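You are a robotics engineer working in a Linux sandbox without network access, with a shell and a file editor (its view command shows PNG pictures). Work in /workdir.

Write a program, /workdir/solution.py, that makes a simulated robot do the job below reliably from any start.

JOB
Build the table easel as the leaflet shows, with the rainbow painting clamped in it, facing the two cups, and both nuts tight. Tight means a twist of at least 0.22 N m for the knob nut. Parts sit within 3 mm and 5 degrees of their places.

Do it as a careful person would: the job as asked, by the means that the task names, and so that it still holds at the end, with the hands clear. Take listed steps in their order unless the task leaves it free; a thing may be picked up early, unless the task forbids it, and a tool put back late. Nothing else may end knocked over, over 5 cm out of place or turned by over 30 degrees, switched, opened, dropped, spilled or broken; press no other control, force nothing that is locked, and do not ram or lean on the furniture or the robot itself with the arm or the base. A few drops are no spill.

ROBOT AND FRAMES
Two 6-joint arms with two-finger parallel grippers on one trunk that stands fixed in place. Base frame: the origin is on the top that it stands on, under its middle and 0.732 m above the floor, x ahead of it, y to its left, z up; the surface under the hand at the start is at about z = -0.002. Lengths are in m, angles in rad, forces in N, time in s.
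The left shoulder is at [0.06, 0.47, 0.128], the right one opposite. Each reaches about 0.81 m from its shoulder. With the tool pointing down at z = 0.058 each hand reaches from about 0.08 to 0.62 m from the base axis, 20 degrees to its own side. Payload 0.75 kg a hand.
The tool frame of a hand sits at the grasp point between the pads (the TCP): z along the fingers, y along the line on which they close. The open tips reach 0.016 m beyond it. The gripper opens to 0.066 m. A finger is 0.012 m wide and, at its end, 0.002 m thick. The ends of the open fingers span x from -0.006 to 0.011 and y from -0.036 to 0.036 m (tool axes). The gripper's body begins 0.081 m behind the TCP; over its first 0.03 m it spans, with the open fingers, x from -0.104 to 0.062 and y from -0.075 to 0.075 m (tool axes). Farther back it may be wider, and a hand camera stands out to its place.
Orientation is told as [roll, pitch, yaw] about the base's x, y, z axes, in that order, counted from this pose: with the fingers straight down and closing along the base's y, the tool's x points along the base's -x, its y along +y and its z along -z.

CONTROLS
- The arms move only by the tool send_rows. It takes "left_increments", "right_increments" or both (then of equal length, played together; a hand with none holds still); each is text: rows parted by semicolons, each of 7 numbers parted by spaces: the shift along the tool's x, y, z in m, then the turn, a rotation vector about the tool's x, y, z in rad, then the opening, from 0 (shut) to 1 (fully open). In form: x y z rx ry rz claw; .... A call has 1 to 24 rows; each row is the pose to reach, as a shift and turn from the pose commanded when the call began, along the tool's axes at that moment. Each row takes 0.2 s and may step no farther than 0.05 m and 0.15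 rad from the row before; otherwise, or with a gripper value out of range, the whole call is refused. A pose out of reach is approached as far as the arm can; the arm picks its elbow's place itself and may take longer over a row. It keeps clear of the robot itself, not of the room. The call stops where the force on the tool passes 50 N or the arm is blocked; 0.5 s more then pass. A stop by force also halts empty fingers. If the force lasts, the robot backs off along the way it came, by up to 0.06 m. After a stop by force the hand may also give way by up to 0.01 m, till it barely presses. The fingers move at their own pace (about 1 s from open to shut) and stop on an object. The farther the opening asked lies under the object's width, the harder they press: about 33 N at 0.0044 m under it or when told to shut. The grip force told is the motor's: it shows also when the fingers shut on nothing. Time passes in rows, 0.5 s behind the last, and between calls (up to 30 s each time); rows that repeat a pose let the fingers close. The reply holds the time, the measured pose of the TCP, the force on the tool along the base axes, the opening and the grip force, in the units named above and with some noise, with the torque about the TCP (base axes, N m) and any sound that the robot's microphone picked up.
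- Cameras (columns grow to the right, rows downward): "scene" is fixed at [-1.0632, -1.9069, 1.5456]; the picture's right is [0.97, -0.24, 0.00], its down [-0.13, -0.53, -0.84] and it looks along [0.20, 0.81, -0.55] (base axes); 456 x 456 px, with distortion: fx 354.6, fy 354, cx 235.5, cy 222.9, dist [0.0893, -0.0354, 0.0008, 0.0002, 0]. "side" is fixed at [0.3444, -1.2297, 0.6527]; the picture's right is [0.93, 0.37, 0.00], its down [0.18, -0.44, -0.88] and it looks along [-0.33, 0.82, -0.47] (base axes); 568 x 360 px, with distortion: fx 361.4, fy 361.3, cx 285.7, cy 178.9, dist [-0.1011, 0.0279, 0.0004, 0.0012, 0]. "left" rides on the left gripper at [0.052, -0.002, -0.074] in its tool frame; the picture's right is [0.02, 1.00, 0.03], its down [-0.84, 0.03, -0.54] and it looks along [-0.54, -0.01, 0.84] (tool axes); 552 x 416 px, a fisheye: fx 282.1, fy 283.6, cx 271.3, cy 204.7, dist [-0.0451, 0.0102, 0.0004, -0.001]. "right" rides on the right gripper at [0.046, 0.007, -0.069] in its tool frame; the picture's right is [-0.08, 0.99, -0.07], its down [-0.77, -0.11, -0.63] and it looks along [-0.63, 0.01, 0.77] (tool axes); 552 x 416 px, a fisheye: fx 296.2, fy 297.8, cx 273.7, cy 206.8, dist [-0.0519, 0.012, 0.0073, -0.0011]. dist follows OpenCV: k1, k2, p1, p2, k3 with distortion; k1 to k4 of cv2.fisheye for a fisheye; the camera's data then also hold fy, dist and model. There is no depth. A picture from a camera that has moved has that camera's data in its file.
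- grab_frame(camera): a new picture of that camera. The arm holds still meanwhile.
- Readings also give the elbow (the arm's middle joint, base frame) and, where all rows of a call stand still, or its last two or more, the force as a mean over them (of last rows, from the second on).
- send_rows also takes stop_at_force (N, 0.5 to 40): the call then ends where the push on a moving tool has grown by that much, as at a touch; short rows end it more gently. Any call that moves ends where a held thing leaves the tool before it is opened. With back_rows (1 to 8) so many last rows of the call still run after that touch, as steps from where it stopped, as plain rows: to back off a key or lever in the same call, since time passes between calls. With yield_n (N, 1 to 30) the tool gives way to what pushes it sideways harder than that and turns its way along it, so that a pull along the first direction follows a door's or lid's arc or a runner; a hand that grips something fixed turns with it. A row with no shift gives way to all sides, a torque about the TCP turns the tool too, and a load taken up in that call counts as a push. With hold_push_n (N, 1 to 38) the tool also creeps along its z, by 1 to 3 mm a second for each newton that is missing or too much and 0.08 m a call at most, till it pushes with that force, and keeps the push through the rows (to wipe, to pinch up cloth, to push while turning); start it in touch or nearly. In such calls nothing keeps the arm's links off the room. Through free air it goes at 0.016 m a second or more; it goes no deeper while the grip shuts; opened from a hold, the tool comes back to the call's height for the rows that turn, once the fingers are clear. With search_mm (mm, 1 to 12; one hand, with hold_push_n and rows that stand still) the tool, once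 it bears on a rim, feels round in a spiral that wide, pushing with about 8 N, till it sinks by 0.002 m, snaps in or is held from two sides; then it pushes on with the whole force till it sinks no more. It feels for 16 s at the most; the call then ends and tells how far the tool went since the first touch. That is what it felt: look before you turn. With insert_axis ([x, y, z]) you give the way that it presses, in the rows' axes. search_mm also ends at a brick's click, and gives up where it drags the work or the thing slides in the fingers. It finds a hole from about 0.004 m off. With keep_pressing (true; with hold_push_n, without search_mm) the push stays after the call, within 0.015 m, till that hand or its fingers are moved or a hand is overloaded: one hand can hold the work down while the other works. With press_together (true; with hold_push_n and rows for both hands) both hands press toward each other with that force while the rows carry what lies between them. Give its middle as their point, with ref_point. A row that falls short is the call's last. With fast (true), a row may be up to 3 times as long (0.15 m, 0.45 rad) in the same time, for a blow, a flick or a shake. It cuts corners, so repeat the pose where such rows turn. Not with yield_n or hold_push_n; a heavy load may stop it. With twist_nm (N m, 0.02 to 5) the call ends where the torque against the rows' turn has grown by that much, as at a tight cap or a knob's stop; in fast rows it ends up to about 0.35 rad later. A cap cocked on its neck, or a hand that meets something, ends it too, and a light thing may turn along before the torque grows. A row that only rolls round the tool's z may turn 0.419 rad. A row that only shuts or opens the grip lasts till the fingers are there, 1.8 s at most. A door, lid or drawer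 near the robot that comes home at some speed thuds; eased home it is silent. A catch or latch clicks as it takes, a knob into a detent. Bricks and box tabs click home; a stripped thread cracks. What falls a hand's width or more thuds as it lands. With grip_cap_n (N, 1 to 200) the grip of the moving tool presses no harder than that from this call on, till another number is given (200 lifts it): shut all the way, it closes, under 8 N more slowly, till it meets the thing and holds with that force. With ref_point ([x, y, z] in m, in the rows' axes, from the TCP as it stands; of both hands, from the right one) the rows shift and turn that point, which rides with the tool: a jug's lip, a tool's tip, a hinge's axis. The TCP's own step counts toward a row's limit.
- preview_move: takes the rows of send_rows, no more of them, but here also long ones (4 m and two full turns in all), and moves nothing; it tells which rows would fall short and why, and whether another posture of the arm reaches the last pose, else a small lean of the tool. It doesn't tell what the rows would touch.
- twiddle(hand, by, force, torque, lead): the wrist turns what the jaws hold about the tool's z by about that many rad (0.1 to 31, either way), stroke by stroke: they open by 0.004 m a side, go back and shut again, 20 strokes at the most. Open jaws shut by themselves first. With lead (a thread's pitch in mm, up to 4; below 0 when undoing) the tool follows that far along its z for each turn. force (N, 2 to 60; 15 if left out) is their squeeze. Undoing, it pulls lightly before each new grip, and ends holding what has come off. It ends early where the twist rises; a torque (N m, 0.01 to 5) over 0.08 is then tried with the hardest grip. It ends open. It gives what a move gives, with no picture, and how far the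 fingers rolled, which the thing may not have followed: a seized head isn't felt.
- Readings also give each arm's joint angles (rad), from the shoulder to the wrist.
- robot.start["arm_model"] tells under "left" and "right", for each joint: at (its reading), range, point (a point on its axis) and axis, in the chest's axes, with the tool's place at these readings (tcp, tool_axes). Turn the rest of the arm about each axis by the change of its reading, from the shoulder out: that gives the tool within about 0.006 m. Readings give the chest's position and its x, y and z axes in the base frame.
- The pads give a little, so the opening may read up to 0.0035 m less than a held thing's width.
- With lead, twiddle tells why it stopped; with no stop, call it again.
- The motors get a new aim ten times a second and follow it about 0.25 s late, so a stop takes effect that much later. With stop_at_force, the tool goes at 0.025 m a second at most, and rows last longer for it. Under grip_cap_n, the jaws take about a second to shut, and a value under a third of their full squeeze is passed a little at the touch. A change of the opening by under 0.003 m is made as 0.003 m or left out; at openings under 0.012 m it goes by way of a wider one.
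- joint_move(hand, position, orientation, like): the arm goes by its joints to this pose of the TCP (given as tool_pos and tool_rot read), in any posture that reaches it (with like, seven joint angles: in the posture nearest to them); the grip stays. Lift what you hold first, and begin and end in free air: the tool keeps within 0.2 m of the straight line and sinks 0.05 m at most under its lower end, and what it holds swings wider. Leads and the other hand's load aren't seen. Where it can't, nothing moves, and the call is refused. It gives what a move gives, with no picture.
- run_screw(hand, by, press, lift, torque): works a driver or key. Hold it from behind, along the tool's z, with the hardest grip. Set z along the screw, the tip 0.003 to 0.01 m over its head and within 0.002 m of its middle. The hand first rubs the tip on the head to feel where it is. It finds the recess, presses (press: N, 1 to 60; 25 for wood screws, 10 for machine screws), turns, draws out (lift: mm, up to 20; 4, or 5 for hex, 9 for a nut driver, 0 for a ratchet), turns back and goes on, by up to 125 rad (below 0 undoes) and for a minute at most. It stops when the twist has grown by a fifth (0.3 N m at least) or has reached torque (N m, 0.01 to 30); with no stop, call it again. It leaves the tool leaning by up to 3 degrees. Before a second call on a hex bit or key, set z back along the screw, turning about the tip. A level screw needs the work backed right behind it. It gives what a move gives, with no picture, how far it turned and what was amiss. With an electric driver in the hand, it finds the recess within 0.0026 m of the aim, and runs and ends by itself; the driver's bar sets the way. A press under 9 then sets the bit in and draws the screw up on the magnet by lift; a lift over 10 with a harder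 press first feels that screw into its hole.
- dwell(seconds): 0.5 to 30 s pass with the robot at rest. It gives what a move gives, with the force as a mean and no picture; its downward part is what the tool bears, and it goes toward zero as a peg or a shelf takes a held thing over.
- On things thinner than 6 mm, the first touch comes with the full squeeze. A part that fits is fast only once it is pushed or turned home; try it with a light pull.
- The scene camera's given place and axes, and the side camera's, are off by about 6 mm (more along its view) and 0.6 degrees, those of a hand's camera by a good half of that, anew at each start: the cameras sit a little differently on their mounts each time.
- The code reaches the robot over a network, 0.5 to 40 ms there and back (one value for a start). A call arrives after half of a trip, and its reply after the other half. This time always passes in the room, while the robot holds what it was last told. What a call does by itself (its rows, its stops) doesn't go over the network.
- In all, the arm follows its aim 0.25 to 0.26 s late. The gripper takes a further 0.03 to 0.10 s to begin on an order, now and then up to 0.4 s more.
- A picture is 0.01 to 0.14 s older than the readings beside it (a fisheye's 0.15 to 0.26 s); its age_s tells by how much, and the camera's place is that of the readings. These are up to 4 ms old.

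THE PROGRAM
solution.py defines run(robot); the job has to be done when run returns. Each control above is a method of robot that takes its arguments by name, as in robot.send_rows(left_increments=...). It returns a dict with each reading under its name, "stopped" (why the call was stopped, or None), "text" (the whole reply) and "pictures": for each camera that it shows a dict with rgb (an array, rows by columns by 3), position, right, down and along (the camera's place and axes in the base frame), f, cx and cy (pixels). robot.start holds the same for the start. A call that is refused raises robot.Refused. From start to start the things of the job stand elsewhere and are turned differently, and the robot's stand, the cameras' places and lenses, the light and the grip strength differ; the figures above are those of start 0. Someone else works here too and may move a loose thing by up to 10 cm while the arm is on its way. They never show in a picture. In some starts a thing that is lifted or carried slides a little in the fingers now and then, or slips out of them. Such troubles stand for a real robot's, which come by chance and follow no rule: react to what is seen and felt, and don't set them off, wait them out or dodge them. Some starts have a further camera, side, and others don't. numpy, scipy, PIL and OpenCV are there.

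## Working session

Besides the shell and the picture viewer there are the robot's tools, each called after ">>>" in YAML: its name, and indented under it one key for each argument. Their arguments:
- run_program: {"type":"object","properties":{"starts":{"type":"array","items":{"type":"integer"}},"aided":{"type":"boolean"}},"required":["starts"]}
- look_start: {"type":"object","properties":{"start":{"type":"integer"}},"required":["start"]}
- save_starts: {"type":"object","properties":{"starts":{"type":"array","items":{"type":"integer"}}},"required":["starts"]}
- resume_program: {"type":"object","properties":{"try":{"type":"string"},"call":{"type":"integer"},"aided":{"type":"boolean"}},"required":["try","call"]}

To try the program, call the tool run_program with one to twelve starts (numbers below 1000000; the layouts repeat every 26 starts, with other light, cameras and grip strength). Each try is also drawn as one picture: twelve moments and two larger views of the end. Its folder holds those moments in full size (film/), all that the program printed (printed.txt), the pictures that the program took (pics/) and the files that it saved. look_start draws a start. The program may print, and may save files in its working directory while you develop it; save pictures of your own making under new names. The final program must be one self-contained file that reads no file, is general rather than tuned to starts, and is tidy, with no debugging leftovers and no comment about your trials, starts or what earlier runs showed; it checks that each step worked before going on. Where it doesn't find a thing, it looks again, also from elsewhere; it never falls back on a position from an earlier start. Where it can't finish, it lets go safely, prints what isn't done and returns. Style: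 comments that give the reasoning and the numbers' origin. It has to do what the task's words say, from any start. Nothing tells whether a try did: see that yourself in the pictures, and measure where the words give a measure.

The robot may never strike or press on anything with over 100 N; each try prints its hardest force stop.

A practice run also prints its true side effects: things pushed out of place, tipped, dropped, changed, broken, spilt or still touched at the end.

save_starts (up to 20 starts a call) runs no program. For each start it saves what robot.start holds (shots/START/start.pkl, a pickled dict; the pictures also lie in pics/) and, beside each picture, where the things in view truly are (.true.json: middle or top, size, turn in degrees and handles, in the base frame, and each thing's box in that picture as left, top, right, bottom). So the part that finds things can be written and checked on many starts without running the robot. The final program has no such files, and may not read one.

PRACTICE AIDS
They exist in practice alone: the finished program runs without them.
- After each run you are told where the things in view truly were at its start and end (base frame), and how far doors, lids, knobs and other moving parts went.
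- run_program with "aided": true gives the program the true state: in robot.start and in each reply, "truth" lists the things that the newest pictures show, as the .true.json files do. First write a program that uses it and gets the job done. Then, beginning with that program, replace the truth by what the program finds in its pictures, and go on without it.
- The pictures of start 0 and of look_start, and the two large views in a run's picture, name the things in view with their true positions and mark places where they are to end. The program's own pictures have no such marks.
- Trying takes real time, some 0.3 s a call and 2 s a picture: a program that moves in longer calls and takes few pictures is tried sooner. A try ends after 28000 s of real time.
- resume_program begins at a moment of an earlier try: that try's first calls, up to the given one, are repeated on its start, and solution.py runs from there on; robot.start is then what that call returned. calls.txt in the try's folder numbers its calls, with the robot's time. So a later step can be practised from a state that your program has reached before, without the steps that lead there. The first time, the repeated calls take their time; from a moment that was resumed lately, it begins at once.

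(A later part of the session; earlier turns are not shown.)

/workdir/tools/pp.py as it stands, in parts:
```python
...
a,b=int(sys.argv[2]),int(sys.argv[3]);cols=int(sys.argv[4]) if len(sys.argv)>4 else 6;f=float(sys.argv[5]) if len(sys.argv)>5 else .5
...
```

View /workdir/runs/075_start406/film.png

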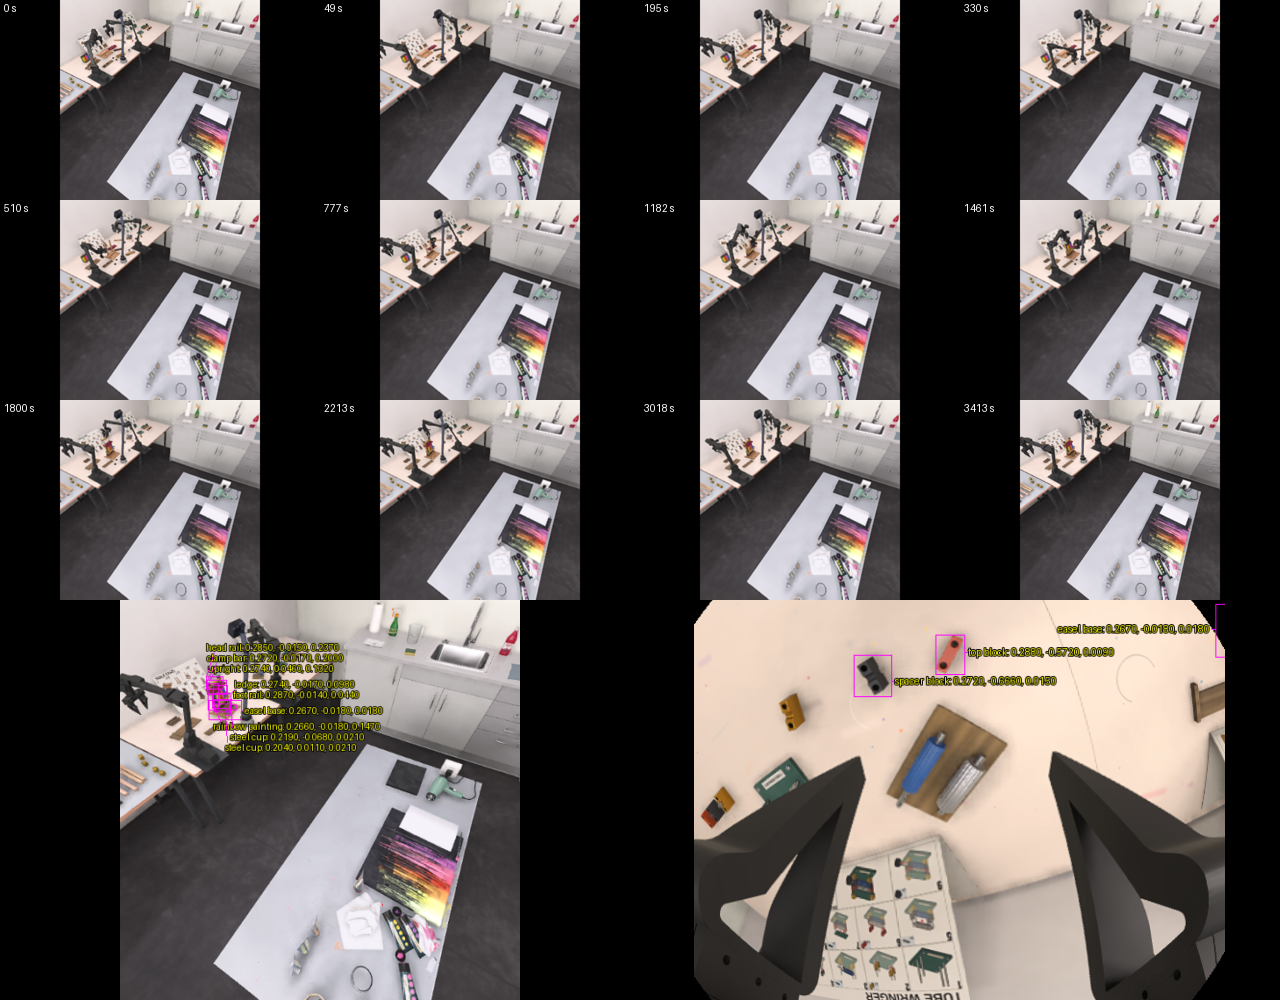

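>>> run_program:
  starts: [409,410,411,412,413]

```text
start 409: the program ran to its end; ended at 2713 s after 2329 calls; force stops 0; side effects: none; picture: runs/076_start409/film.png
truly, at the start (base frame, m): easel base middle [0.381, 0.011, 0.012], turned -87.0 degrees; upright middle [0.324, 0.348, 0.018], turned 176.0 degrees; upright middle [0.371, 0.339, 0.018], turned 175.0 degrees; ledge peg middle [0.357, -0.285, 0.009], turned -162.0 degrees; ledge peg middle [0.333, -0.21, 0.009], turned 17.0 degrees; foot rail middle [0.102, -0.276, 0.001], turned 0.0 degrees; ledge middle [0.196, 0.279, 0.01], turned 97.0 degrees; rainbow painting middle [0.473, 0.232, 0.055], turned 91.0 degrees; clamp bar middle [0.425, -0.254, 0.007], turned -74.0 degrees; head rail middle [0.462, -0.393, -0.001], turned 15.0 degrees; steel cup middle [0.277, -0.384, 0.009], turned -174.0 degrees; steel cup middle [0.201, -0.014, 0.009], turned -97.0 degrees; knob nut middle [0.21, 0.111, 0.0], turned 88.0 degrees; knob nut middle [0.153, 0.078, 0.0], turned -140.0 degrees; peg board middle [0.333, -0.209, -0.002], turned 108.0 degrees; slotted block middle [0.473, 0.232, 0.004], turned -88.0 degrees
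truly, at the end (base frame, m): easel base middle [0.256, 0.01, 0.012], turned -90.0 degrees; upright middle [0.277, 0.075, 0.132], turned -90.0 degrees; upright middle [0.277, -0.055, 0.132], turned -90.0 degrees; ledge peg middle [0.278, -0.069, 0.072], turned -13.0 degrees; ledge peg middle [0.278, 0.088, 0.072], turned -13.0 degrees; foot rail middle [0.278, 0.01, 0.039], turned 90.0 degrees; ledge middle [0.264, 0.01, 0.097], turned -90.0 degrees; rainbow painting middle [0.256, 0.01, 0.148], turned -90.0 degrees; clamp bar middle [0.263, 0.01, 0.203], turned -90.0 degrees; head rail middle [0.278, 0.01, 0.242], turned -90.0 degrees; steel cup middle [0.196, -0.033, 0.015], turned -54.0 degrees; steel cup middle [0.197, 0.053, 0.015], turned -73.0 degrees; knob nut middle [0.276, -0.055, 0.255], turned 118.0 degrees; drive roller middle [0.398, -0.666, 0.016], turned 144.0 degrees; corner block middle [0.361, 0.678, 0.01], turned -117.0 degrees; top block middle [0.229, -0.664, 0.003], turned -106.0 degrees
The easel is built and both nuts are tight.

start 410: the program ran to its end; ended at 3222 s after 2698 calls; force stops 0; side effects: none; picture: runs/076_start410/film.png
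truly, at the start (base frame, m): easel base middle [0.328, 0.06, 0.015], turned -67.0 degrees; upright middle [0.292, 0.394, 0.023], turned 167.0 degrees; upright middle [0.362, 0.393, 0.016], turned 126.0 degrees; ledge peg middle [0.228, 0.428, 0.013], turned 169.0 degrees; ledge peg middle [0.213, 0.348, 0.013], turned -11.0 degrees; foot rail middle [0.19, -0.288, 0.005], turned 94.0 degrees; ledge middle [0.302, -0.235, 0.013], turned -92.0 degrees; rainbow painting middle [0.449, 0.252, 0.005], turned -65.0 degrees; clamp bar middle [0.383, -0.237, 0.012], turned -86.0 degrees; head rail middle [0.569, -0.368, 0.003], turned -169.0 degrees; steel cup middle [0.344, -0.456, 0.012], turned -7.0 degrees; steel cup middle [0.206, -0.473, 0.012], turned -163.0 degrees; knob nut middle [0.14, 0.18, 0.004], turned 0.0 degrees; knob nut middle [0.15, 0.011, 0.004], turned -21.0 degrees; clamp rest middle [0.384, -0.217, 0.004], turned -91.0 degrees; leaflet middle [0.561, -0.028, 0.13], turned -90.0 degrees
truly, at the end (base frame, m): easel base middle [0.242, 0.006, 0.015], turned -89.0 degrees; upright middle [0.26, 0.067, 0.128], turned -89.0 degrees; upright middle [0.262, -0.055, 0.128], turned -89.0 degrees; ledge peg middle [0.261, 0.08, 0.071], turned 12.0 degrees; ledge peg middle [0.264, -0.068, 0.072], turned 178.0 degrees; foot rail middle [0.262, 0.006, 0.041], turned -89.0 degrees; ledge middle [0.249, 0.006, 0.094], turned -89.0 degrees; rainbow painting middle [0.242, 0.006, 0.142], turned -89.0 degrees; clamp bar middle [0.247, 0.006, 0.195], turned -89.0 degrees; head rail middle [0.26, 0.006, 0.231], turned -89.0 degrees; steel cup middle [0.185, 0.044, 0.018], turned 155.0 degrees; steel cup middle [0.187, -0.034, 0.018], turned 50.0 degrees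; knob nut middle [0.259, 0.067, 0.244], turned -115.0 degrees; knob nut middle [0.261, -0.055, 0.244], turned -13.0 degrees; top block middle [0.231, -0.587, 0.008], turned -106.0 degrees; drive roller middle [0.381, -0.669, 0.019], turned -38.0 degrees
The easel is built and both nuts are tight.

start 411: the program ran to its end; ended at 2599 s after 1881 calls; force stops 0; side effects: none; picture: runs/076_start411/film.png
truly, at the start (base frame, m): easel base middle [0.324, 0.024, 0.012], turned 11.0 degrees; upright middle [0.29, 0.336, 0.019], turned 144.0 degrees; upright middle [0.327, 0.356, 0.019], turned -119.0 degrees; ledge peg middle [0.153, 0.356, 0.01], turned -175.0 degrees; ledge peg middle [0.161, 0.275, 0.01], turned 6.0 degrees; foot rail middle [0.231, -0.386, 0.002], turned 167.0 degrees; ledge middle [0.291, -0.214, 0.01], turned -83.0 degrees; rainbow painting middle [0.416, 0.294, 0.053], turned 115.0 degrees; clamp bar middle [0.389, -0.195, 0.008], turned -82.0 degrees; head rail middle [0.406, -0.402, 0.0], turned -51.0 degrees; steel cup middle [0.17, -0.216, 0.009], turned -31.0 degrees; steel cup middle [0.264, -0.508, 0.009], turned -2.0 degrees; knob nut middle [0.178, -0.116, 0.001], turned -170.0 degrees; knob nut middle [0.158, 0.107, 0.001], turned 94.0 degrees; clamp rest middle [0.391, -0.191, 0.0], turned -85.0 degrees; leaflet middle [0.576, -0.036, 0.126], turned -82.0 degrees
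truly, at the end (base frame, m): easel base middle [0.235, 0.006, 0.012], turned 88.0 degrees; upright middle [0.213, -0.056, 0.128], turned -92.0 degrees; upright middle [0.217, 0.069, 0.128], turned -92.0 degrees; ledge peg middle [0.217, 0.082, 0.07], turned 0.0 degrees; foot rail middle [0.213, 0.007, 0.038], turned 88.0 degrees; ledge middle [0.227, 0.006, 0.093], turned 88.0 degrees; rainbow painting middle [0.235, 0.004, 0.142], turned 88.0 degrees; clamp bar middle [0.229, 0.005, 0.196], turned 88.0 degrees; head rail middle [0.216, 0.006, 0.233], turned -93.0 degrees; steel cup middle [0.294, 0.045, 0.015], turned -87.0 degrees; steel cup middle [0.29, -0.035, 0.015], turned -32.0 degrees; knob nut middle [0.214, -0.056, 0.246], turned 35.0 degrees; knob nut middle [0.218, 0.069, 0.246], turned 130.0 degrees; top block middle [0.338, -0.62, 0.004], turned -33.0 degrees; corner block middle [0.259, 0.696, 0.01], turned -111.0 degrees; corner block middle [0.18, 0.683, 0.01], turned -78.0 degrees
The easel is built and both nuts are tight.

start 412: the program ran to its end; ended at 2734 s after 1755 calls; force stops 0; side effects: none; picture: runs/076_start412/film.png
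truly, at the start (base frame, m): easel base middle [0.362, 0.02, 0.012], turned -89.0 degrees; upright middle [0.32, 0.302, 0.02], turned -18.0 degrees; upright middle [0.368, 0.311, 0.02], turned 37.0 degrees; ledge peg middle [0.232, 0.4, 0.01], turned -175.0 degrees; ledge peg middle [0.237, 0.295, 0.01], turned 174.0 degrees; foot rail middle [0.571, -0.422, 0.002], turned 62.0 degrees; ledge middle [0.365, -0.233, 0.01], turned -83.0 degrees; rainbow painting middle [0.54, 0.3, 0.055], turned 81.0 degrees; clamp bar middle [0.44, -0.238, 0.007], turned -85.0 degrees; head rail middle [0.14, -0.124, 0.0], turned -176.0 degrees; steel cup middle [0.271, -0.442, 0.009], turned -51.0 degrees; steel cup middle [0.137, -0.333, 0.009], turned 120.0 degrees; knob nut middle [0.18, -0.023, 0.001], turned 46.0 degrees; knob nut middle [0.182, 0.308, 0.001], turned 163.0 degrees; upright board middle [0.348, 0.302, 0.002], turned -93.0 degrees; clamp rest middle [0.458, -0.217, -0.001], turned -85.0 degrees
truly, at the end (base frame, m): easel base middle [0.231, 0.028, 0.012], turned -88.0 degrees; upright middle [0.25, 0.093, 0.131], turned -88.0 degrees; upright middle [0.254, -0.036, 0.131], turned -88.0 degrees; ledge peg middle [0.251, 0.106, 0.072], turned 20.0 degrees; ledge peg middle [0.255, -0.049, 0.071], turned -180.0 degrees; foot rail middle [0.253, 0.028, 0.039], turned -88.0 degrees; ledge middle [0.239, 0.028, 0.096], turned -88.0 degrees; rainbow painting middle [0.231, 0.028, 0.146], turned -88.0 degrees; clamp bar middle [0.237, 0.028, 0.201], turned -88.0 degrees; head rail middle [0.25, 0.029, 0.24], turned -89.0 degrees; steel cup middle [0.174, -0.015, 0.015], turned 74.0 degrees; steel cup middle [0.172, 0.067, 0.015], turned -149.0 degrees; knob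 nut middle [0.253, -0.036, 0.253], turned -18.0 degrees; knob nut middle [0.249, 0.093, 0.253], turned -139.0 degrees; top block middle [0.307, -0.605, 0.004], turned -58.0 degrees; spacer block middle [0.262, -0.683, 0.009], turned -117.0 degrees
The easel is built and both nuts are tight.

start 413: the program ran to its end; ended at 2997 s after 2440 calls; force stops 0; side effects: none; picture: runs/076_start413/film.png
truly, at the start (base frame, m): easel base middle [0.392, 0.03, 0.015], turned -86.0 degrees; upright middle [0.301, 0.294, 0.021], turned -94.0 degrees; upright middle [0.364, 0.298, 0.021], turned -94.0 degrees; ledge peg middle [0.123, 0.321, 0.013], turned -175.0 degrees; ledge peg middle [0.131, 0.242, 0.013], turned -175.0 degrees; foot rail middle [0.158, -0.144, 0.005], turned -70.0 degrees; ledge middle [0.341, -0.209, 0.013], turned -83.0 degrees; rainbow painting middle [0.503, 0.274, 0.055], turned -114.0 degrees; clamp bar middle [0.458, -0.172, 0.011], turned -90.0 degrees; head rail middle [0.298, -0.485, 0.003], turned -145.0 degrees; steel cup middle [0.321, -0.335, 0.012], turned -75.0 degrees; steel cup middle [0.559, -0.431, 0.012], turned -6.0 degrees; knob nut middle [0.227, 0.101, 0.004], turned -20.0 degrees; knob nut middle [0.221, -0.018, 0.004], turned 107.0 degrees; clamp rest middle [0.465, -0.193, 0.003], turned -93.0 degrees; leaflet middle [0.625, -0.04, 0.13], turned -90.0 degrees
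truly, at the end (base frame, m): easel base middle [0.256, 0.021, 0.015], turned -82.0 degrees; upright middle [0.268, 0.085, 0.128], turned -82.0 degrees; upright middle [0.285, -0.037, 0.128], turned -82.0 degrees; ledge peg middle [0.266, 0.098, 0.071], turned 13.0 degrees; ledge peg middle [0.287, -0.05, 0.071], turned 18.0 degrees; foot rail middle [0.276, 0.024, 0.04], turned -82.0 degrees; ledge middle [0.264, 0.022, 0.095], turned -82.0 degrees; rainbow painting middle [0.257, 0.021, 0.143], turned -82.0 degrees; clamp bar middle [0.263, 0.022, 0.196], turned -82.0 degrees; head rail middle [0.276, 0.024, 0.232], turned 97.0 degrees; steel cup middle [0.195, 0.052, 0.018], turned 115.0 degrees; steel cup middle [0.206, -0.027, 0.018], turned -117.0 degrees; knob nut middle [0.267, 0.085, 0.245], turned -115.0 degrees; knob nut middle [0.284, -0.037, 0.245], turned 125.0 degrees; top block middle [0.299, -0.651, 0.006], turned -71.0 degrees; drive roller middle [0.406, -0.655, 0.019], turned 172.0 degrees
The easel is built and both nuts are tight.
```

```bash
cd /workdir; cmp solution.py tmp/final_075.py && echo same; cat tools/pp.py; for s in 409 410 411 412 413; do ls runs/076_start$s/pics/*.png | wc -l; done; ls runs/076_start409/pics | tail -4
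```

```text
same
"""pp.py RUN from to [cols] [f] : contact sheet of a run's own pictures (by index) with camera places"""
import sys,glob,json,cv2,numpy as np
r=sorted(glob.glob(f'/workdir/runs/{sys.argv[1]}*'))[-1];fs=sorted(glob.glob(r+'/pics/*t.png'),key=lambda f:int(f.split('/')[-1].split('_')[0]))
a,b=int(sys.argv[2]),int(sys.argv[3]);cols=int(sys.argv[4]) if len(sys.argv)>4 else 6;f=float(sys.argv[5]) if len(sys.argv)>5 else .5
ims=[]
for i,p in list(enumerate(fs))[a:b]:
    im=cv2.resize(cv2.imread(p)[::-1,::-1],None,fx=f,fy=f,interpolation=cv2.INTER_AREA);j=json.load(open(p[:-4]+'.json'))
    cv2.putText(im,'%d %s %s'%(i,p.split('_')[-1][0],' '.join('%d'%(v*1e3) for v in j.get('position',[]))),(3,14),0,.45,(0,255,255),1,cv2.LINE_AA);ims.append(im)
ims+=[ims[0]*0]*(-len(ims)%cols)
cv2.imwrite('/workdir/tmp/a.png',np.vstack([np.hstack(ims[k:k+cols]) for k in range(0,len(ims),cols)]))
242
279
234
240
260
983_right.json
983_right.png
987_left.json
987_left.png
```

```bash
cd /workdir; tools/py tools/pp.py 076_start409 226 242 4 0.6; cp tmp/a.png tmp/b.png; tools/py tools/pp.py 076_start411 218 234 4 0.6
```

```text
(no output)
```

View /workdir/tmp/b.png

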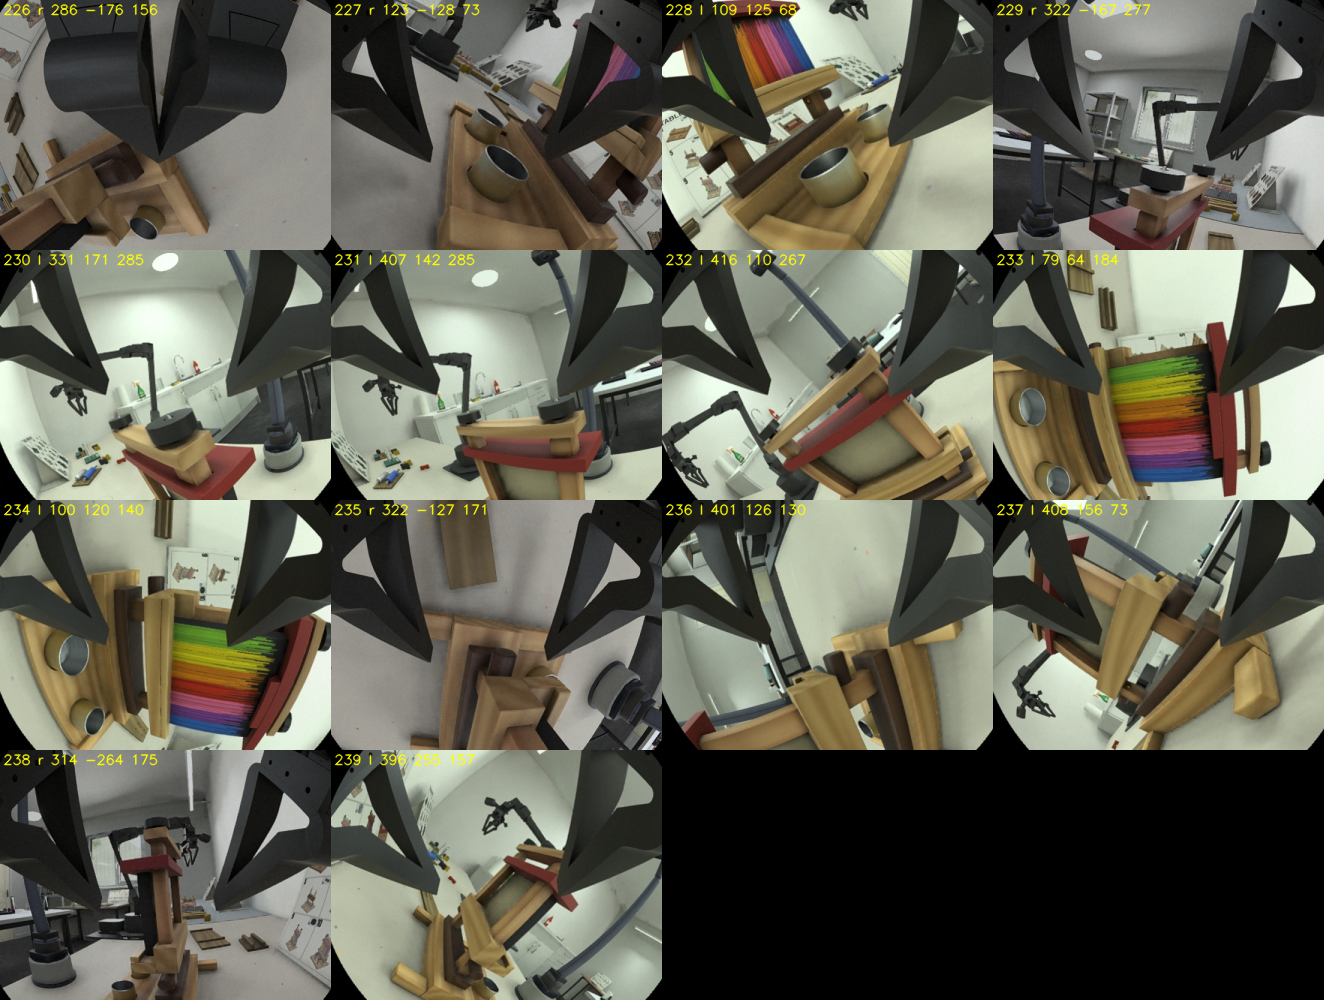

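View /workdir/tmp/a.png

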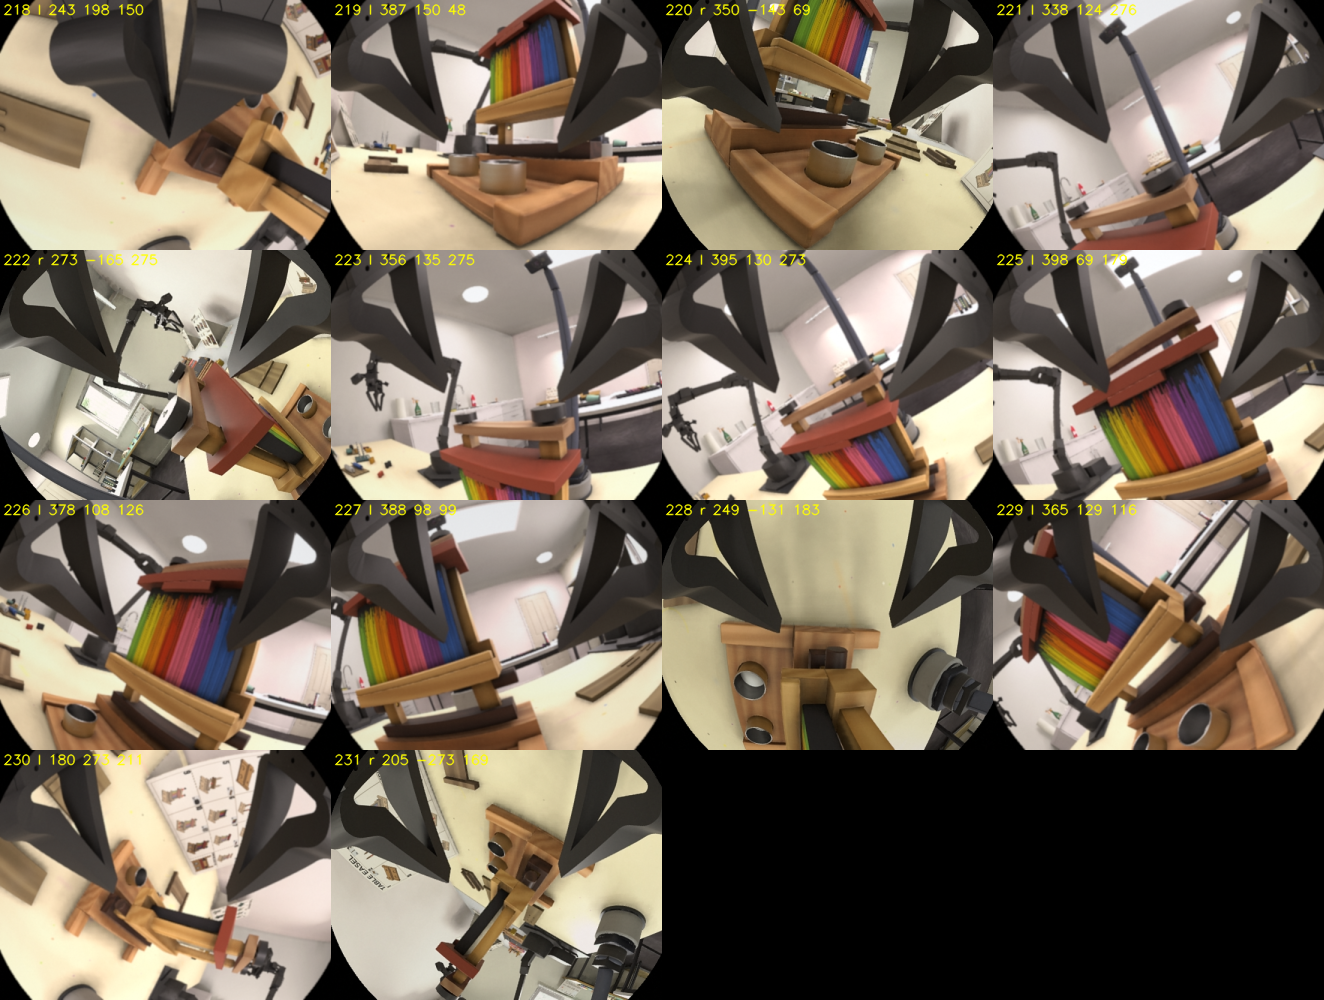

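>>> run_program:
  starts: [414,415,416,417,418]

```text
start 414: the program ran to its end; ended at 3064 s after 3251 calls; force stops 0; side effects: none; picture: runs/077_start414/film.png
truly, at the start (base frame, m): easel base middle [0.407, -0.08, 0.011], turned -4.0 degrees; upright middle [0.359, 0.207, 0.019], turned -155.0 degrees; upright middle [0.397, 0.204, 0.019], turned -163.0 degrees; ledge peg middle [0.213, 0.252, 0.009], turned -176.0 degrees; ledge peg middle [0.219, 0.173, 0.009], turned 4.0 degrees; foot rail middle [0.088, -0.331, 0.002], turned -29.0 degrees; ledge middle [0.323, -0.342, 0.009], turned -96.0 degrees; rainbow painting middle [0.573, 0.137, 0.05], turned -79.0 degrees; clamp bar middle [0.427, -0.307, 0.007], turned -112.0 degrees; head rail middle [0.395, -0.672, 0.0], turned -16.0 degrees; steel cup middle [0.239, -0.213, 0.008], turned 155.0 degrees; steel cup middle [0.21, -0.502, 0.008], turned -47.0 degrees; knob nut middle [0.153, 0.291, 0.001], turned 54.0 degrees; knob nut middle [0.269, -0.028, 0.001], turned 158.0 degrees; peg board middle [0.219, 0.173, -0.001], turned -86.0 degrees; clamp rest middle [0.452, -0.294, 0.0], turned -97.0 degrees
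truly, at the end (base frame, m): easel base middle [0.23, -0.017, 0.011], turned -86.0 degrees; upright middle [0.246, 0.043, 0.12], turned -86.0 degrees; upright middle [0.253, -0.075, 0.12], turned -86.0 degrees; ledge peg middle [0.245, 0.055, 0.065], turned 9.0 degrees; ledge peg middle [0.255, -0.086, 0.065], turned -179.0 degrees; foot rail middle [0.25, -0.016, 0.036], turned 94.0 degrees; ledge middle [0.237, -0.016, 0.088], turned -86.0 degrees; rainbow painting middle [0.23, -0.018, 0.134], turned -86.0 degrees; clamp bar middle [0.236, -0.016, 0.184], turned -86.0 degrees; head rail middle [0.249, -0.015, 0.219], turned -87.0 degrees; steel cup middle [0.175, 0.018, 0.014], turned -44.0 degrees; steel cup middle [0.18, -0.058, 0.014], turned 169.0 degrees; knob nut middle [0.245, 0.044, 0.231], turned -71.0 degrees; knob nut middle [0.252, -0.075, 0.231], turned 57.0 degrees; corner block middle [0.325, 0.606, 0.01], turned -127.0 degrees; corner block middle [0.216, 0.578, 0.01], turned -75.0 degrees
Setback (fit the pegs): the fingers didn't close on the peg.
The easel is built and both nuts are tight.

start 415: the program ran to its end; ended at 2676 s after 1687 calls; force stops 0; side effects: none; picture: runs/077_start415/film.png
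truly, at the start (base frame, m): easel base middle [0.343, 0.079, 0.012], turned -84.0 degrees; upright middle [0.279, 0.338, 0.021], turned -58.0 degrees; upright middle [0.318, 0.343, 0.021], turned -61.0 degrees; ledge peg middle [0.121, 0.301, 0.009], turned -176.0 degrees; ledge peg middle [0.128, 0.218, 0.009], turned 4.0 degrees; foot rail middle [0.394, -0.385, 0.002], turned -9.0 degrees; ledge middle [0.34, -0.206, 0.01], turned -83.0 degrees; rainbow painting middle [0.488, 0.282, 0.054], turned 57.0 degrees; clamp bar middle [0.546, -0.276, 0.001], turned -169.0 degrees; head rail middle [0.182, -0.219, 0.0], turned -100.0 degrees; steel cup middle [0.173, -0.033, 0.009], turned -25.0 degrees; steel cup middle [0.097, -0.306, 0.009], turned 62.0 degrees; knob nut middle [0.111, 0.053, 0.001], turned -155.0 degrees; knob nut middle [0.195, 0.165, 0.001], turned -70.0 degrees; clamp rest middle [0.441, -0.136, 0.0], turned 123.0 degrees; slotted block middle [0.488, 0.282, 0.004], turned -123.0 degrees
truly, at the end (base frame, m): easel base middle [0.249, 0.005, 0.012], turned -88.0 degrees; upright middle [0.272, -0.058, 0.129], turned -89.0 degrees; upright middle [0.268, 0.069, 0.129], turned -89.0 degrees; ledge peg middle [0.269, 0.082, 0.07], turned 5.0 degrees; ledge peg middle [0.273, -0.071, 0.07], turned 180.0 degrees; foot rail middle [0.27, 0.005, 0.038], turned -88.0 degrees; ledge middle [0.257, 0.005, 0.094], turned -88.0 degrees; rainbow painting middle [0.249, 0.005, 0.144], turned -89.0 degrees; clamp bar middle [0.256, 0.005, 0.198], turned -88.0 degrees; head rail middle [0.27, 0.005, 0.236], turned -89.0 degrees; steel cup middle [0.19, 0.044, 0.015], turned 132.0 degrees; steel cup middle [0.193, -0.037, 0.015], turned -170.0 degrees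; knob nut middle [0.271, -0.059, 0.249], turned 33.0 degrees; knob nut middle [0.268, 0.069, 0.249], turned -115.0 degrees; top block middle [0.314, -0.549, 0.003], turned -122.0 degrees; spacer block middle [0.289, -0.699, 0.009], turned -92.0 degrees
The easel is built and both nuts are tight.

start 416: the program ran to its end; ended at 2791 s after 1912 calls; force stops 0; side effects: none; picture: runs/077_start416/film.png
truly, at the start (base frame, m): easel base middle [0.195, 0.068, 0.016], turned 174.0 degrees; upright middle [0.296, 0.33, 0.021], turned -78.0 degrees; upright middle [0.365, 0.355, 0.024], turned -175.0 degrees; ledge peg middle [0.181, 0.415, 0.014], turned -175.0 degrees; ledge peg middle [0.213, 0.343, 0.014], turned -169.0 degrees; foot rail middle [0.256, -0.149, 0.006], turned 94.0 degrees; ledge middle [0.356, -0.219, 0.014], turned -99.0 degrees; rainbow painting middle [0.423, 0.325, 0.055], turned -75.0 degrees; clamp bar middle [0.395, 0.025, 0.005], turned 118.0 degrees; head rail middle [0.455, -0.362, 0.004], turned -11.0 degrees; steel cup middle [0.273, -0.281, 0.013], turned -54.0 degrees; steel cup middle [0.142, -0.278, 0.013], turned 0.0 degrees; knob nut middle [0.13, 0.316, 0.005], turned -62.0 degrees; knob nut middle [0.432, 0.188, 0.005], turned -137.0 degrees; upright board middle [0.326, 0.349, 0.006], turned -78.0 degrees; slotted block middle [0.423, 0.325, 0.008], turned -75.0 degrees
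truly, at the end (base frame, m): easel base middle [0.232, 0.018, 0.016], turned -91.0 degrees; upright middle [0.25, -0.043, 0.127], turned -91.0 degrees; upright middle [0.252, 0.078, 0.127], turned -91.0 degrees; ledge peg middle [0.253, 0.09, 0.071], turned 0.0 degrees; foot rail middle [0.252, 0.018, 0.041], turned -91.0 degrees; ledge middle [0.239, 0.018, 0.094], turned -91.0 degrees; rainbow painting middle [0.231, 0.018, 0.142], turned -91.0 degrees; clamp bar middle [0.237, 0.018, 0.193], turned -91.0 degrees; head rail middle [0.25, 0.018, 0.229], turned -91.0 degrees; steel cup middle [0.177, -0.02, 0.019], turned 128.0 degrees; steel cup middle [0.177, 0.058, 0.019], turned 89.0 degrees; knob nut middle [0.25, 0.078, 0.242], turned -140.0 degrees; knob nut middle [0.249, -0.043, 0.242], turned -162.0 degrees; top block middle [0.284, -0.578, 0.008], turned -125.0 degrees; spacer block middle [0.317, -0.703, 0.013], turned -86.0 degrees; drive roller middle [0.42, -0.698, 0.019], turned -176.0 degrees
The easel is built and both nuts are tight.

start 417: the program ran to its end; ended at 2724 s after 1978 calls; force stops 0; side effects: none; picture: runs/077_start417/film.png
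truly, at the start (base frame, m): easel base middle [0.354, 0.258, 0.016], turned 82.0 degrees; upright middle [0.315, 0.569, 0.024], turned 167.0 degrees; upright middle [0.38, 0.556, 0.024], turned -112.0 degrees; ledge peg middle [0.22, 0.613, 0.015], turned 176.0 degrees; ledge peg middle [0.212, 0.513, 0.015], turned 179.0 degrees; foot rail middle [0.323, -0.158, 0.007], turned 106.0 degrees; ledge middle [0.464, -0.21, 0.014], turned 164.0 degrees; rainbow painting middle [0.473, 0.512, 0.056], turned -64.0 degrees; clamp bar middle [0.403, -0.024, 0.012], turned -108.0 degrees; head rail middle [0.061, 0.221, 0.005], turned 178.0 degrees; steel cup middle [0.131, -0.053, 0.013], turned -7.0 degrees; steel cup middle [0.176, -0.137, 0.013], turned -130.0 degrees; knob nut middle [0.111, 0.595, 0.006], turned -124.0 degrees; knob nut middle [0.154, 0.336, 0.006], turned 127.0 degrees; top roller middle [0.442, -0.474, 0.022], turned -131.0 degrees; drive roller middle [0.412, -0.525, 0.021], turned -131.0 degrees
truly, at the end (base frame, m): easel base middle [0.25, 0.037, 0.016], turned 96.0 degrees; upright middle [0.224, 0.094, 0.128], turned -84.0 degrees; upright middle [0.237, -0.025, 0.128], turned -84.0 degrees; ledge peg middle [0.222, 0.106, 0.072], turned -175.0 degrees; foot rail middle [0.229, 0.034, 0.042], turned 96.0 degrees; ledge middle [0.243, 0.036, 0.095], turned 96.0 degrees; rainbow painting middle [0.25, 0.036, 0.142], turned 96.0 degrees; clamp bar middle [0.244, 0.036, 0.194], turned 96.0 degrees; head rail middle [0.232, 0.034, 0.23], turned 97.0 degrees; steel cup middle [0.3, 0.081, 0.019], turned -120.0 degrees; steel cup middle [0.308, 0.005, 0.019], turned -178.0 degrees; knob nut middle [0.225, 0.094, 0.243], turned 19.0 degrees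; knob nut middle [0.238, -0.025, 0.243], turned 23.0 degrees; brass saddle middle [0.304, -0.557, 0.015], turned -82.0 degrees; spacer block middle [0.278, -0.51, 0.013], turned -88.0 degrees; upright board middle [0.34, 0.566, 0.006], turned -101.0 degrees
The easel is built and both nuts are tight.

start 418: the program ran to its end; ended at 3156 s after 2295 calls; force stops 0; side effects: none; picture: runs/077_start418/film.png
truly, at the start (base frame, m): easel base middle [0.37, 0.01, 0.013], turned -99.0 degrees; upright middle [0.286, 0.28, 0.021], turned -78.0 degrees; upright middle [0.354, 0.302, 0.018], turned -79.0 degrees; ledge peg middle [0.582, -0.314, 0.01], turned 61.0 degrees; ledge peg middle [0.648, -0.35, 0.01], turned 61.0 degrees; foot rail middle [0.166, 0.189, 0.003], turned -82.0 degrees; ledge middle [0.071, -0.221, 0.011], turned -91.0 degrees; rainbow painting middle [0.463, 0.281, 0.056], turned -94.0 degrees; clamp bar middle [0.418, -0.214, 0.008], turned -94.0 degrees; head rail middle [0.248, -0.512, 0.001], turned 6.0 degrees; steel cup middle [0.16, -0.038, 0.01], turned -85.0 degrees; steel cup middle [0.316, -0.337, 0.01], turned 66.0 degrees; knob nut middle [0.544, 0.247, 0.002], turned 112.0 degrees; knob nut middle [0.213, 0.014, 0.002], turned -127.0 degrees; clamp rest middle [0.43, -0.2, 0.0], turned -95.0 degrees; peg board middle [0.654, -0.353, 0.0], turned -29.0 degrees
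truly, at the end (base frame, m): easel base middle [0.238, 0.01, 0.013], turned -86.0 degrees; upright middle [0.263, -0.053, 0.132], turned -86.0 degrees; upright middle [0.255, 0.075, 0.132], turned -86.0 degrees; ledge peg middle [0.255, 0.089, 0.072], turned 22.0 degrees; ledge peg middle [0.265, -0.067, 0.072], turned 4.0 degrees; foot rail middle [0.26, 0.011, 0.04], turned 93.0 degrees; ledge middle [0.246, 0.01, 0.097], turned -86.0 degrees; rainbow painting middle [0.238, 0.01, 0.147], turned -86.0 degrees; clamp bar middle [0.244, 0.01, 0.202], turned -86.0 degrees; head rail middle [0.257, 0.01, 0.241], turned -87.0 degrees; steel cup middle [0.177, 0.047, 0.016], turned -163.0 degrees; steel cup middle [0.181, -0.035, 0.016], turned -111.0 degrees; knob nut middle [0.254, 0.075, 0.254], turned -39.0 degrees; knob nut middle [0.262, -0.054, 0.254], turned 19.0 degrees; top block middle [0.311, -0.695, 0.005], turned -28.0 degrees; spacer block middle [0.368, -0.785, 0.011], turned -68.0 degrees
The easel is built and both nuts are tight.
```

```bash
cd /workdir
for s in 416 417; do n=$(ls runs/077_start$s/pics/*t.png | wc -l); tools/py tools/pp.py 077_start$s $((n-8)) $n 4 0.6; cp tmp/a.png tmp/e$s.png; done
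tools/py -c "import cv2,numpy as np;cv2.imwrite('tmp/a.png',np.vstack([cv2.imread('tmp/e416.png'),cv2.imread('tmp/e417.png')]))"
grep -n "def TRUE" -A14 tools/hooks.py; for d in runs/0[5-7]*; do [ -f $d/log.txt ] && grep -q "stroke" $d/log.txt && { echo "$d"; grep "look_at head rail" $d/log.txt | sed -n '1p;$p' | cut -c1-140; }; done | tail -90
```

```text
57:def TRUE(seat):
58-    """True offset (easel axes, mm) of the seat's part from its place, and its tilt, where the truth shows it."""
59-    for t in DEV['truth']:
60-        if t['name']=='easel base': DEV['base']=t
61-    b=DEV.get('base');c=[t for t in DEV['truth'] if t['name']==NAMES.get(seat.kind.name,seat.kind.name)]
62-    if not b or not c: return ''
63-    s=b['size'][0]/.2;R=rot(b['yaw']*DEG*Z);o=[((np.array(t['centre'])-b['centre'])@R+BASE.middle*s-apply(seat.local,seat.kind.shape.middle)*s)*1e3 for t in c]
64-    k=np.argmin([norm(v) for v in o]);return 'TRUE %s tilt %s'%(o[k].round(1),c[k].get('tilt'))
65-
66-# Tries run side by side in little memory: one at a time does the survey's large computation.
67-import fcntl,ctypes
68-_choose,_view=choose,Bench.view
69-def choose(thing,c,pictures,**k):
70-    if len(pictures)>10 and not DEV.get('lock'): DEV['lock']=open('/workdir/tmp/lock%d'%(os.getpid()%2),'w');fcntl.flock(DEV['lock'],fcntl.LOCK_EX)
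71-    return _choose(thing,c,pictures,**k)
```

View /workdir/tmp/a.png

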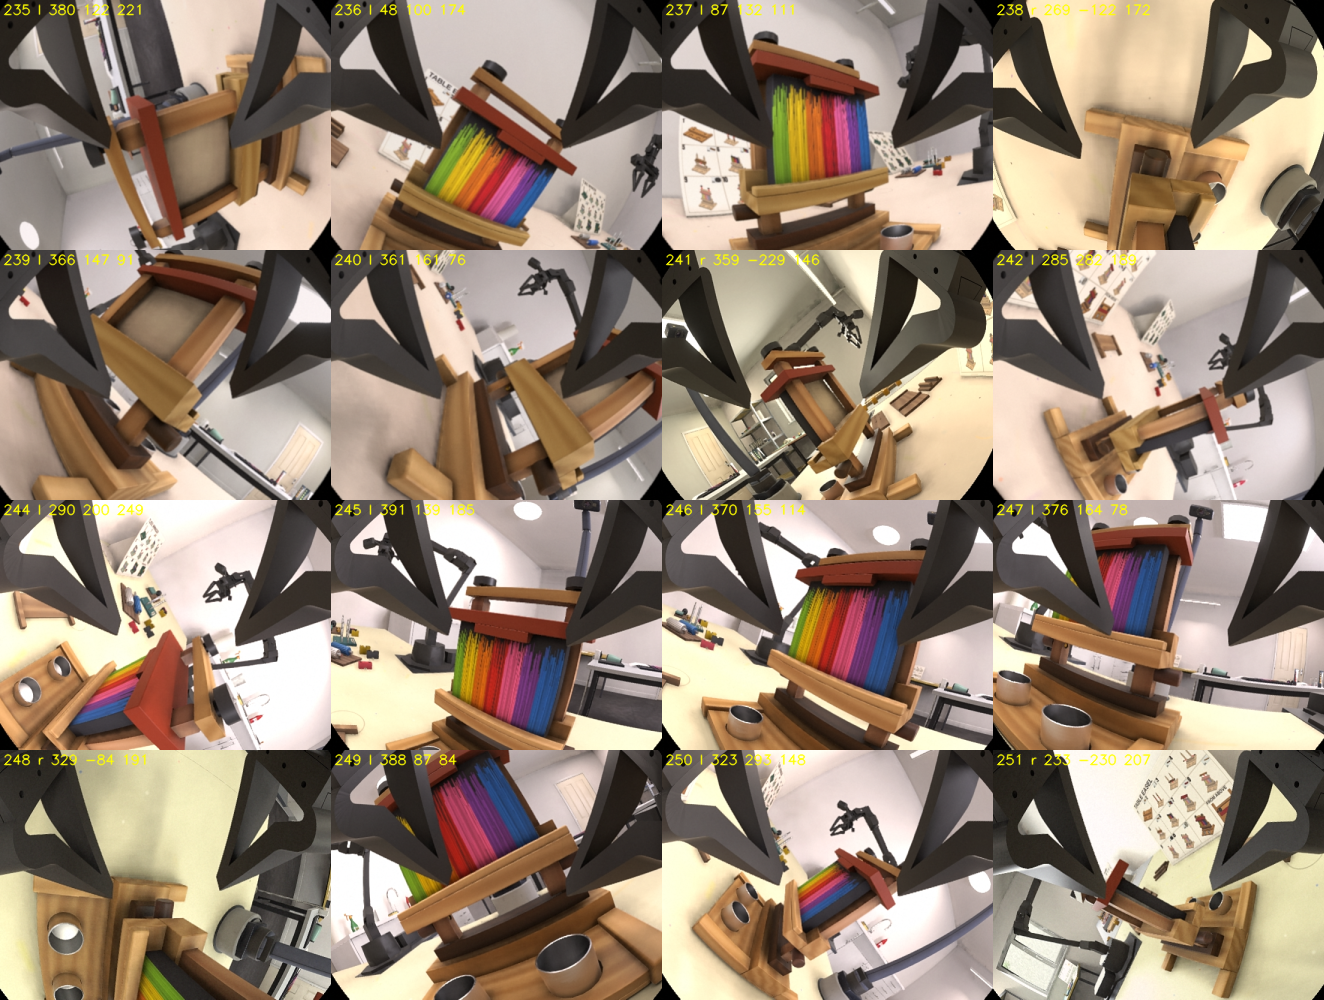

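```bash
cd /workdir; ls runs | sed 's/_.*//' | uniq -c | tr '\n' ' '; ls runs/074_start403 | head; grep -l "look_at head" runs/*/log.txt 2>/dev/null | wc -l;  grep -l "stroke" runs/*/log.txt | tr '\n' ' '; for f in $(grep -l "look_at head" runs/*/log.txt); do echo $f $(grep "look_at head rail" $f | sed -n '1p;$p' | sed 's/.*TRUE//'); done | tail -40; cat exp/j1.py
```

```text
      1 004       1 006      12 007       1 008       1 009       1 010       1 011       1 012       1 013       1 014       2 015       1 016       1 017       2 018       2 019       1 020       1 021       1 022       1 023       1 024       1 025       1 026       1 027       1 028       1 029       3 030       1 031       1 032       1 033       1 034       1 035       1 037       6 038       1 039       1 040       7 042       7 043       6 044       7 045       7 046       6 048       5 049       7 050       1 051       1 052       1 053       1 054       7 055       1 056       1 057       7 058       7 059       5 069       5 071       2 072       7 074       3 075       5 076       5 077 calls.txt
film
film.png
log.txt
pics
printed.txt
solution.py
st
18
runs/023_start9/log.txt runs/024_start9/log.txt runs/037_start9/log.txt runs/038_start2/log.txt runs/038_start3/log.txt runs/038_start5/log.txt runs/040_start3/log.txt runs/042_start11/log.txt runs/042_start14/log.txt runs/042_start6/log.txt runs/042_start7/log.txt runs/042_start9/log.txt runs/043_start16/log.txt runs/043_start18/log.txt runs/043_start19/log.txt runs/043_start21/log.txt runs/043_start22/log.txt runs/038_start2/log.txt [ 0.9 -3.7 1.3] tilt 1 [ 0.7 -2.7 1.3] tilt 1
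runs/038_start3/log.txt [ 0.1 -3.6 1.4] tilt 1 [ 0.2 -3.5 1.4] tilt 1
runs/038_start5/log.txt [ 0.6 -3.1 0.9] tilt 1 [ 0.6 -3.1 0.9] tilt 1
runs/042_start11/log.txt [ 1. -4.3 0.7] tilt 1 [ 0.7 -4.2 0.7] tilt 1
runs/042_start14/log.txt [ 1.3 -2.2 0.8] tilt 1 [ 0.7 -3.1 0.8] tilt 1
runs/042_start6/log.txt [-0. -3.2 0.9] tilt 1 [ 0.9 -4.3 0.9] tilt 1
runs/042_start7/log.txt [ 0. -2.4 0.4] tilt 1 [ 1.3 -3.2 0.4] tilt 1
runs/042_start9/log.txt [ 2. -2.3 0.7] tilt 1 [ 0.3 -3.3 0.7] tilt 1
runs/043_start16/log.txt [-2.5 -4. 1.1] tilt 1 [ 0.3 -1.7 1.1] tilt 0
runs/043_start17/log.txt [-0.5 -2.6 1. ] tilt 1 [-0.5 -2.6 1. ] tilt 1
runs/043_start18/log.txt [-0.7 -2.9 0.9] tilt 1 [ 0. -0.9 1. ] tilt 0
runs/043_start19/log.txt [-0.3 -1.9 1.1] tilt 1 [ 1. -1.9 1.1] tilt 1
runs/043_start21/log.txt [-1.7 -1.2 0.9] tilt 1 [ 1.3 -1.9 0.9] tilt 1
runs/043_start22/log.txt [ 1. -1.7 1.3] tilt 1 [-0.3 -2.7 1.3] tilt 1
runs/074_start305/log.txt [-1.6 -1.8 1.1] tilt 179 [-1.6 -1.8 1.1] tilt 179
runs/074_start309/log.txt [ 116.8 -114.5 -228.8] tilt 0 [-2.8 0.6 0.2] tilt 0
runs/074_start403/log.txt [-1. -1.7 0.1] tilt 1 [-1. -1.7 0.1] tilt 1
runs/074_start405/log.txt [ 0.8 -0.9 0.1] tilt 1 [ 0.8 -0.9 0.1] tilt 1
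def run(robot):
    job=begin(robot)
    try:
        job.work();mark('end');print([n for n,_ in job.plan][:1],DEV['calls'])
    except Exception: LOG(traceback.format_exc()[-500:],level=0)
    flush_pic()
```

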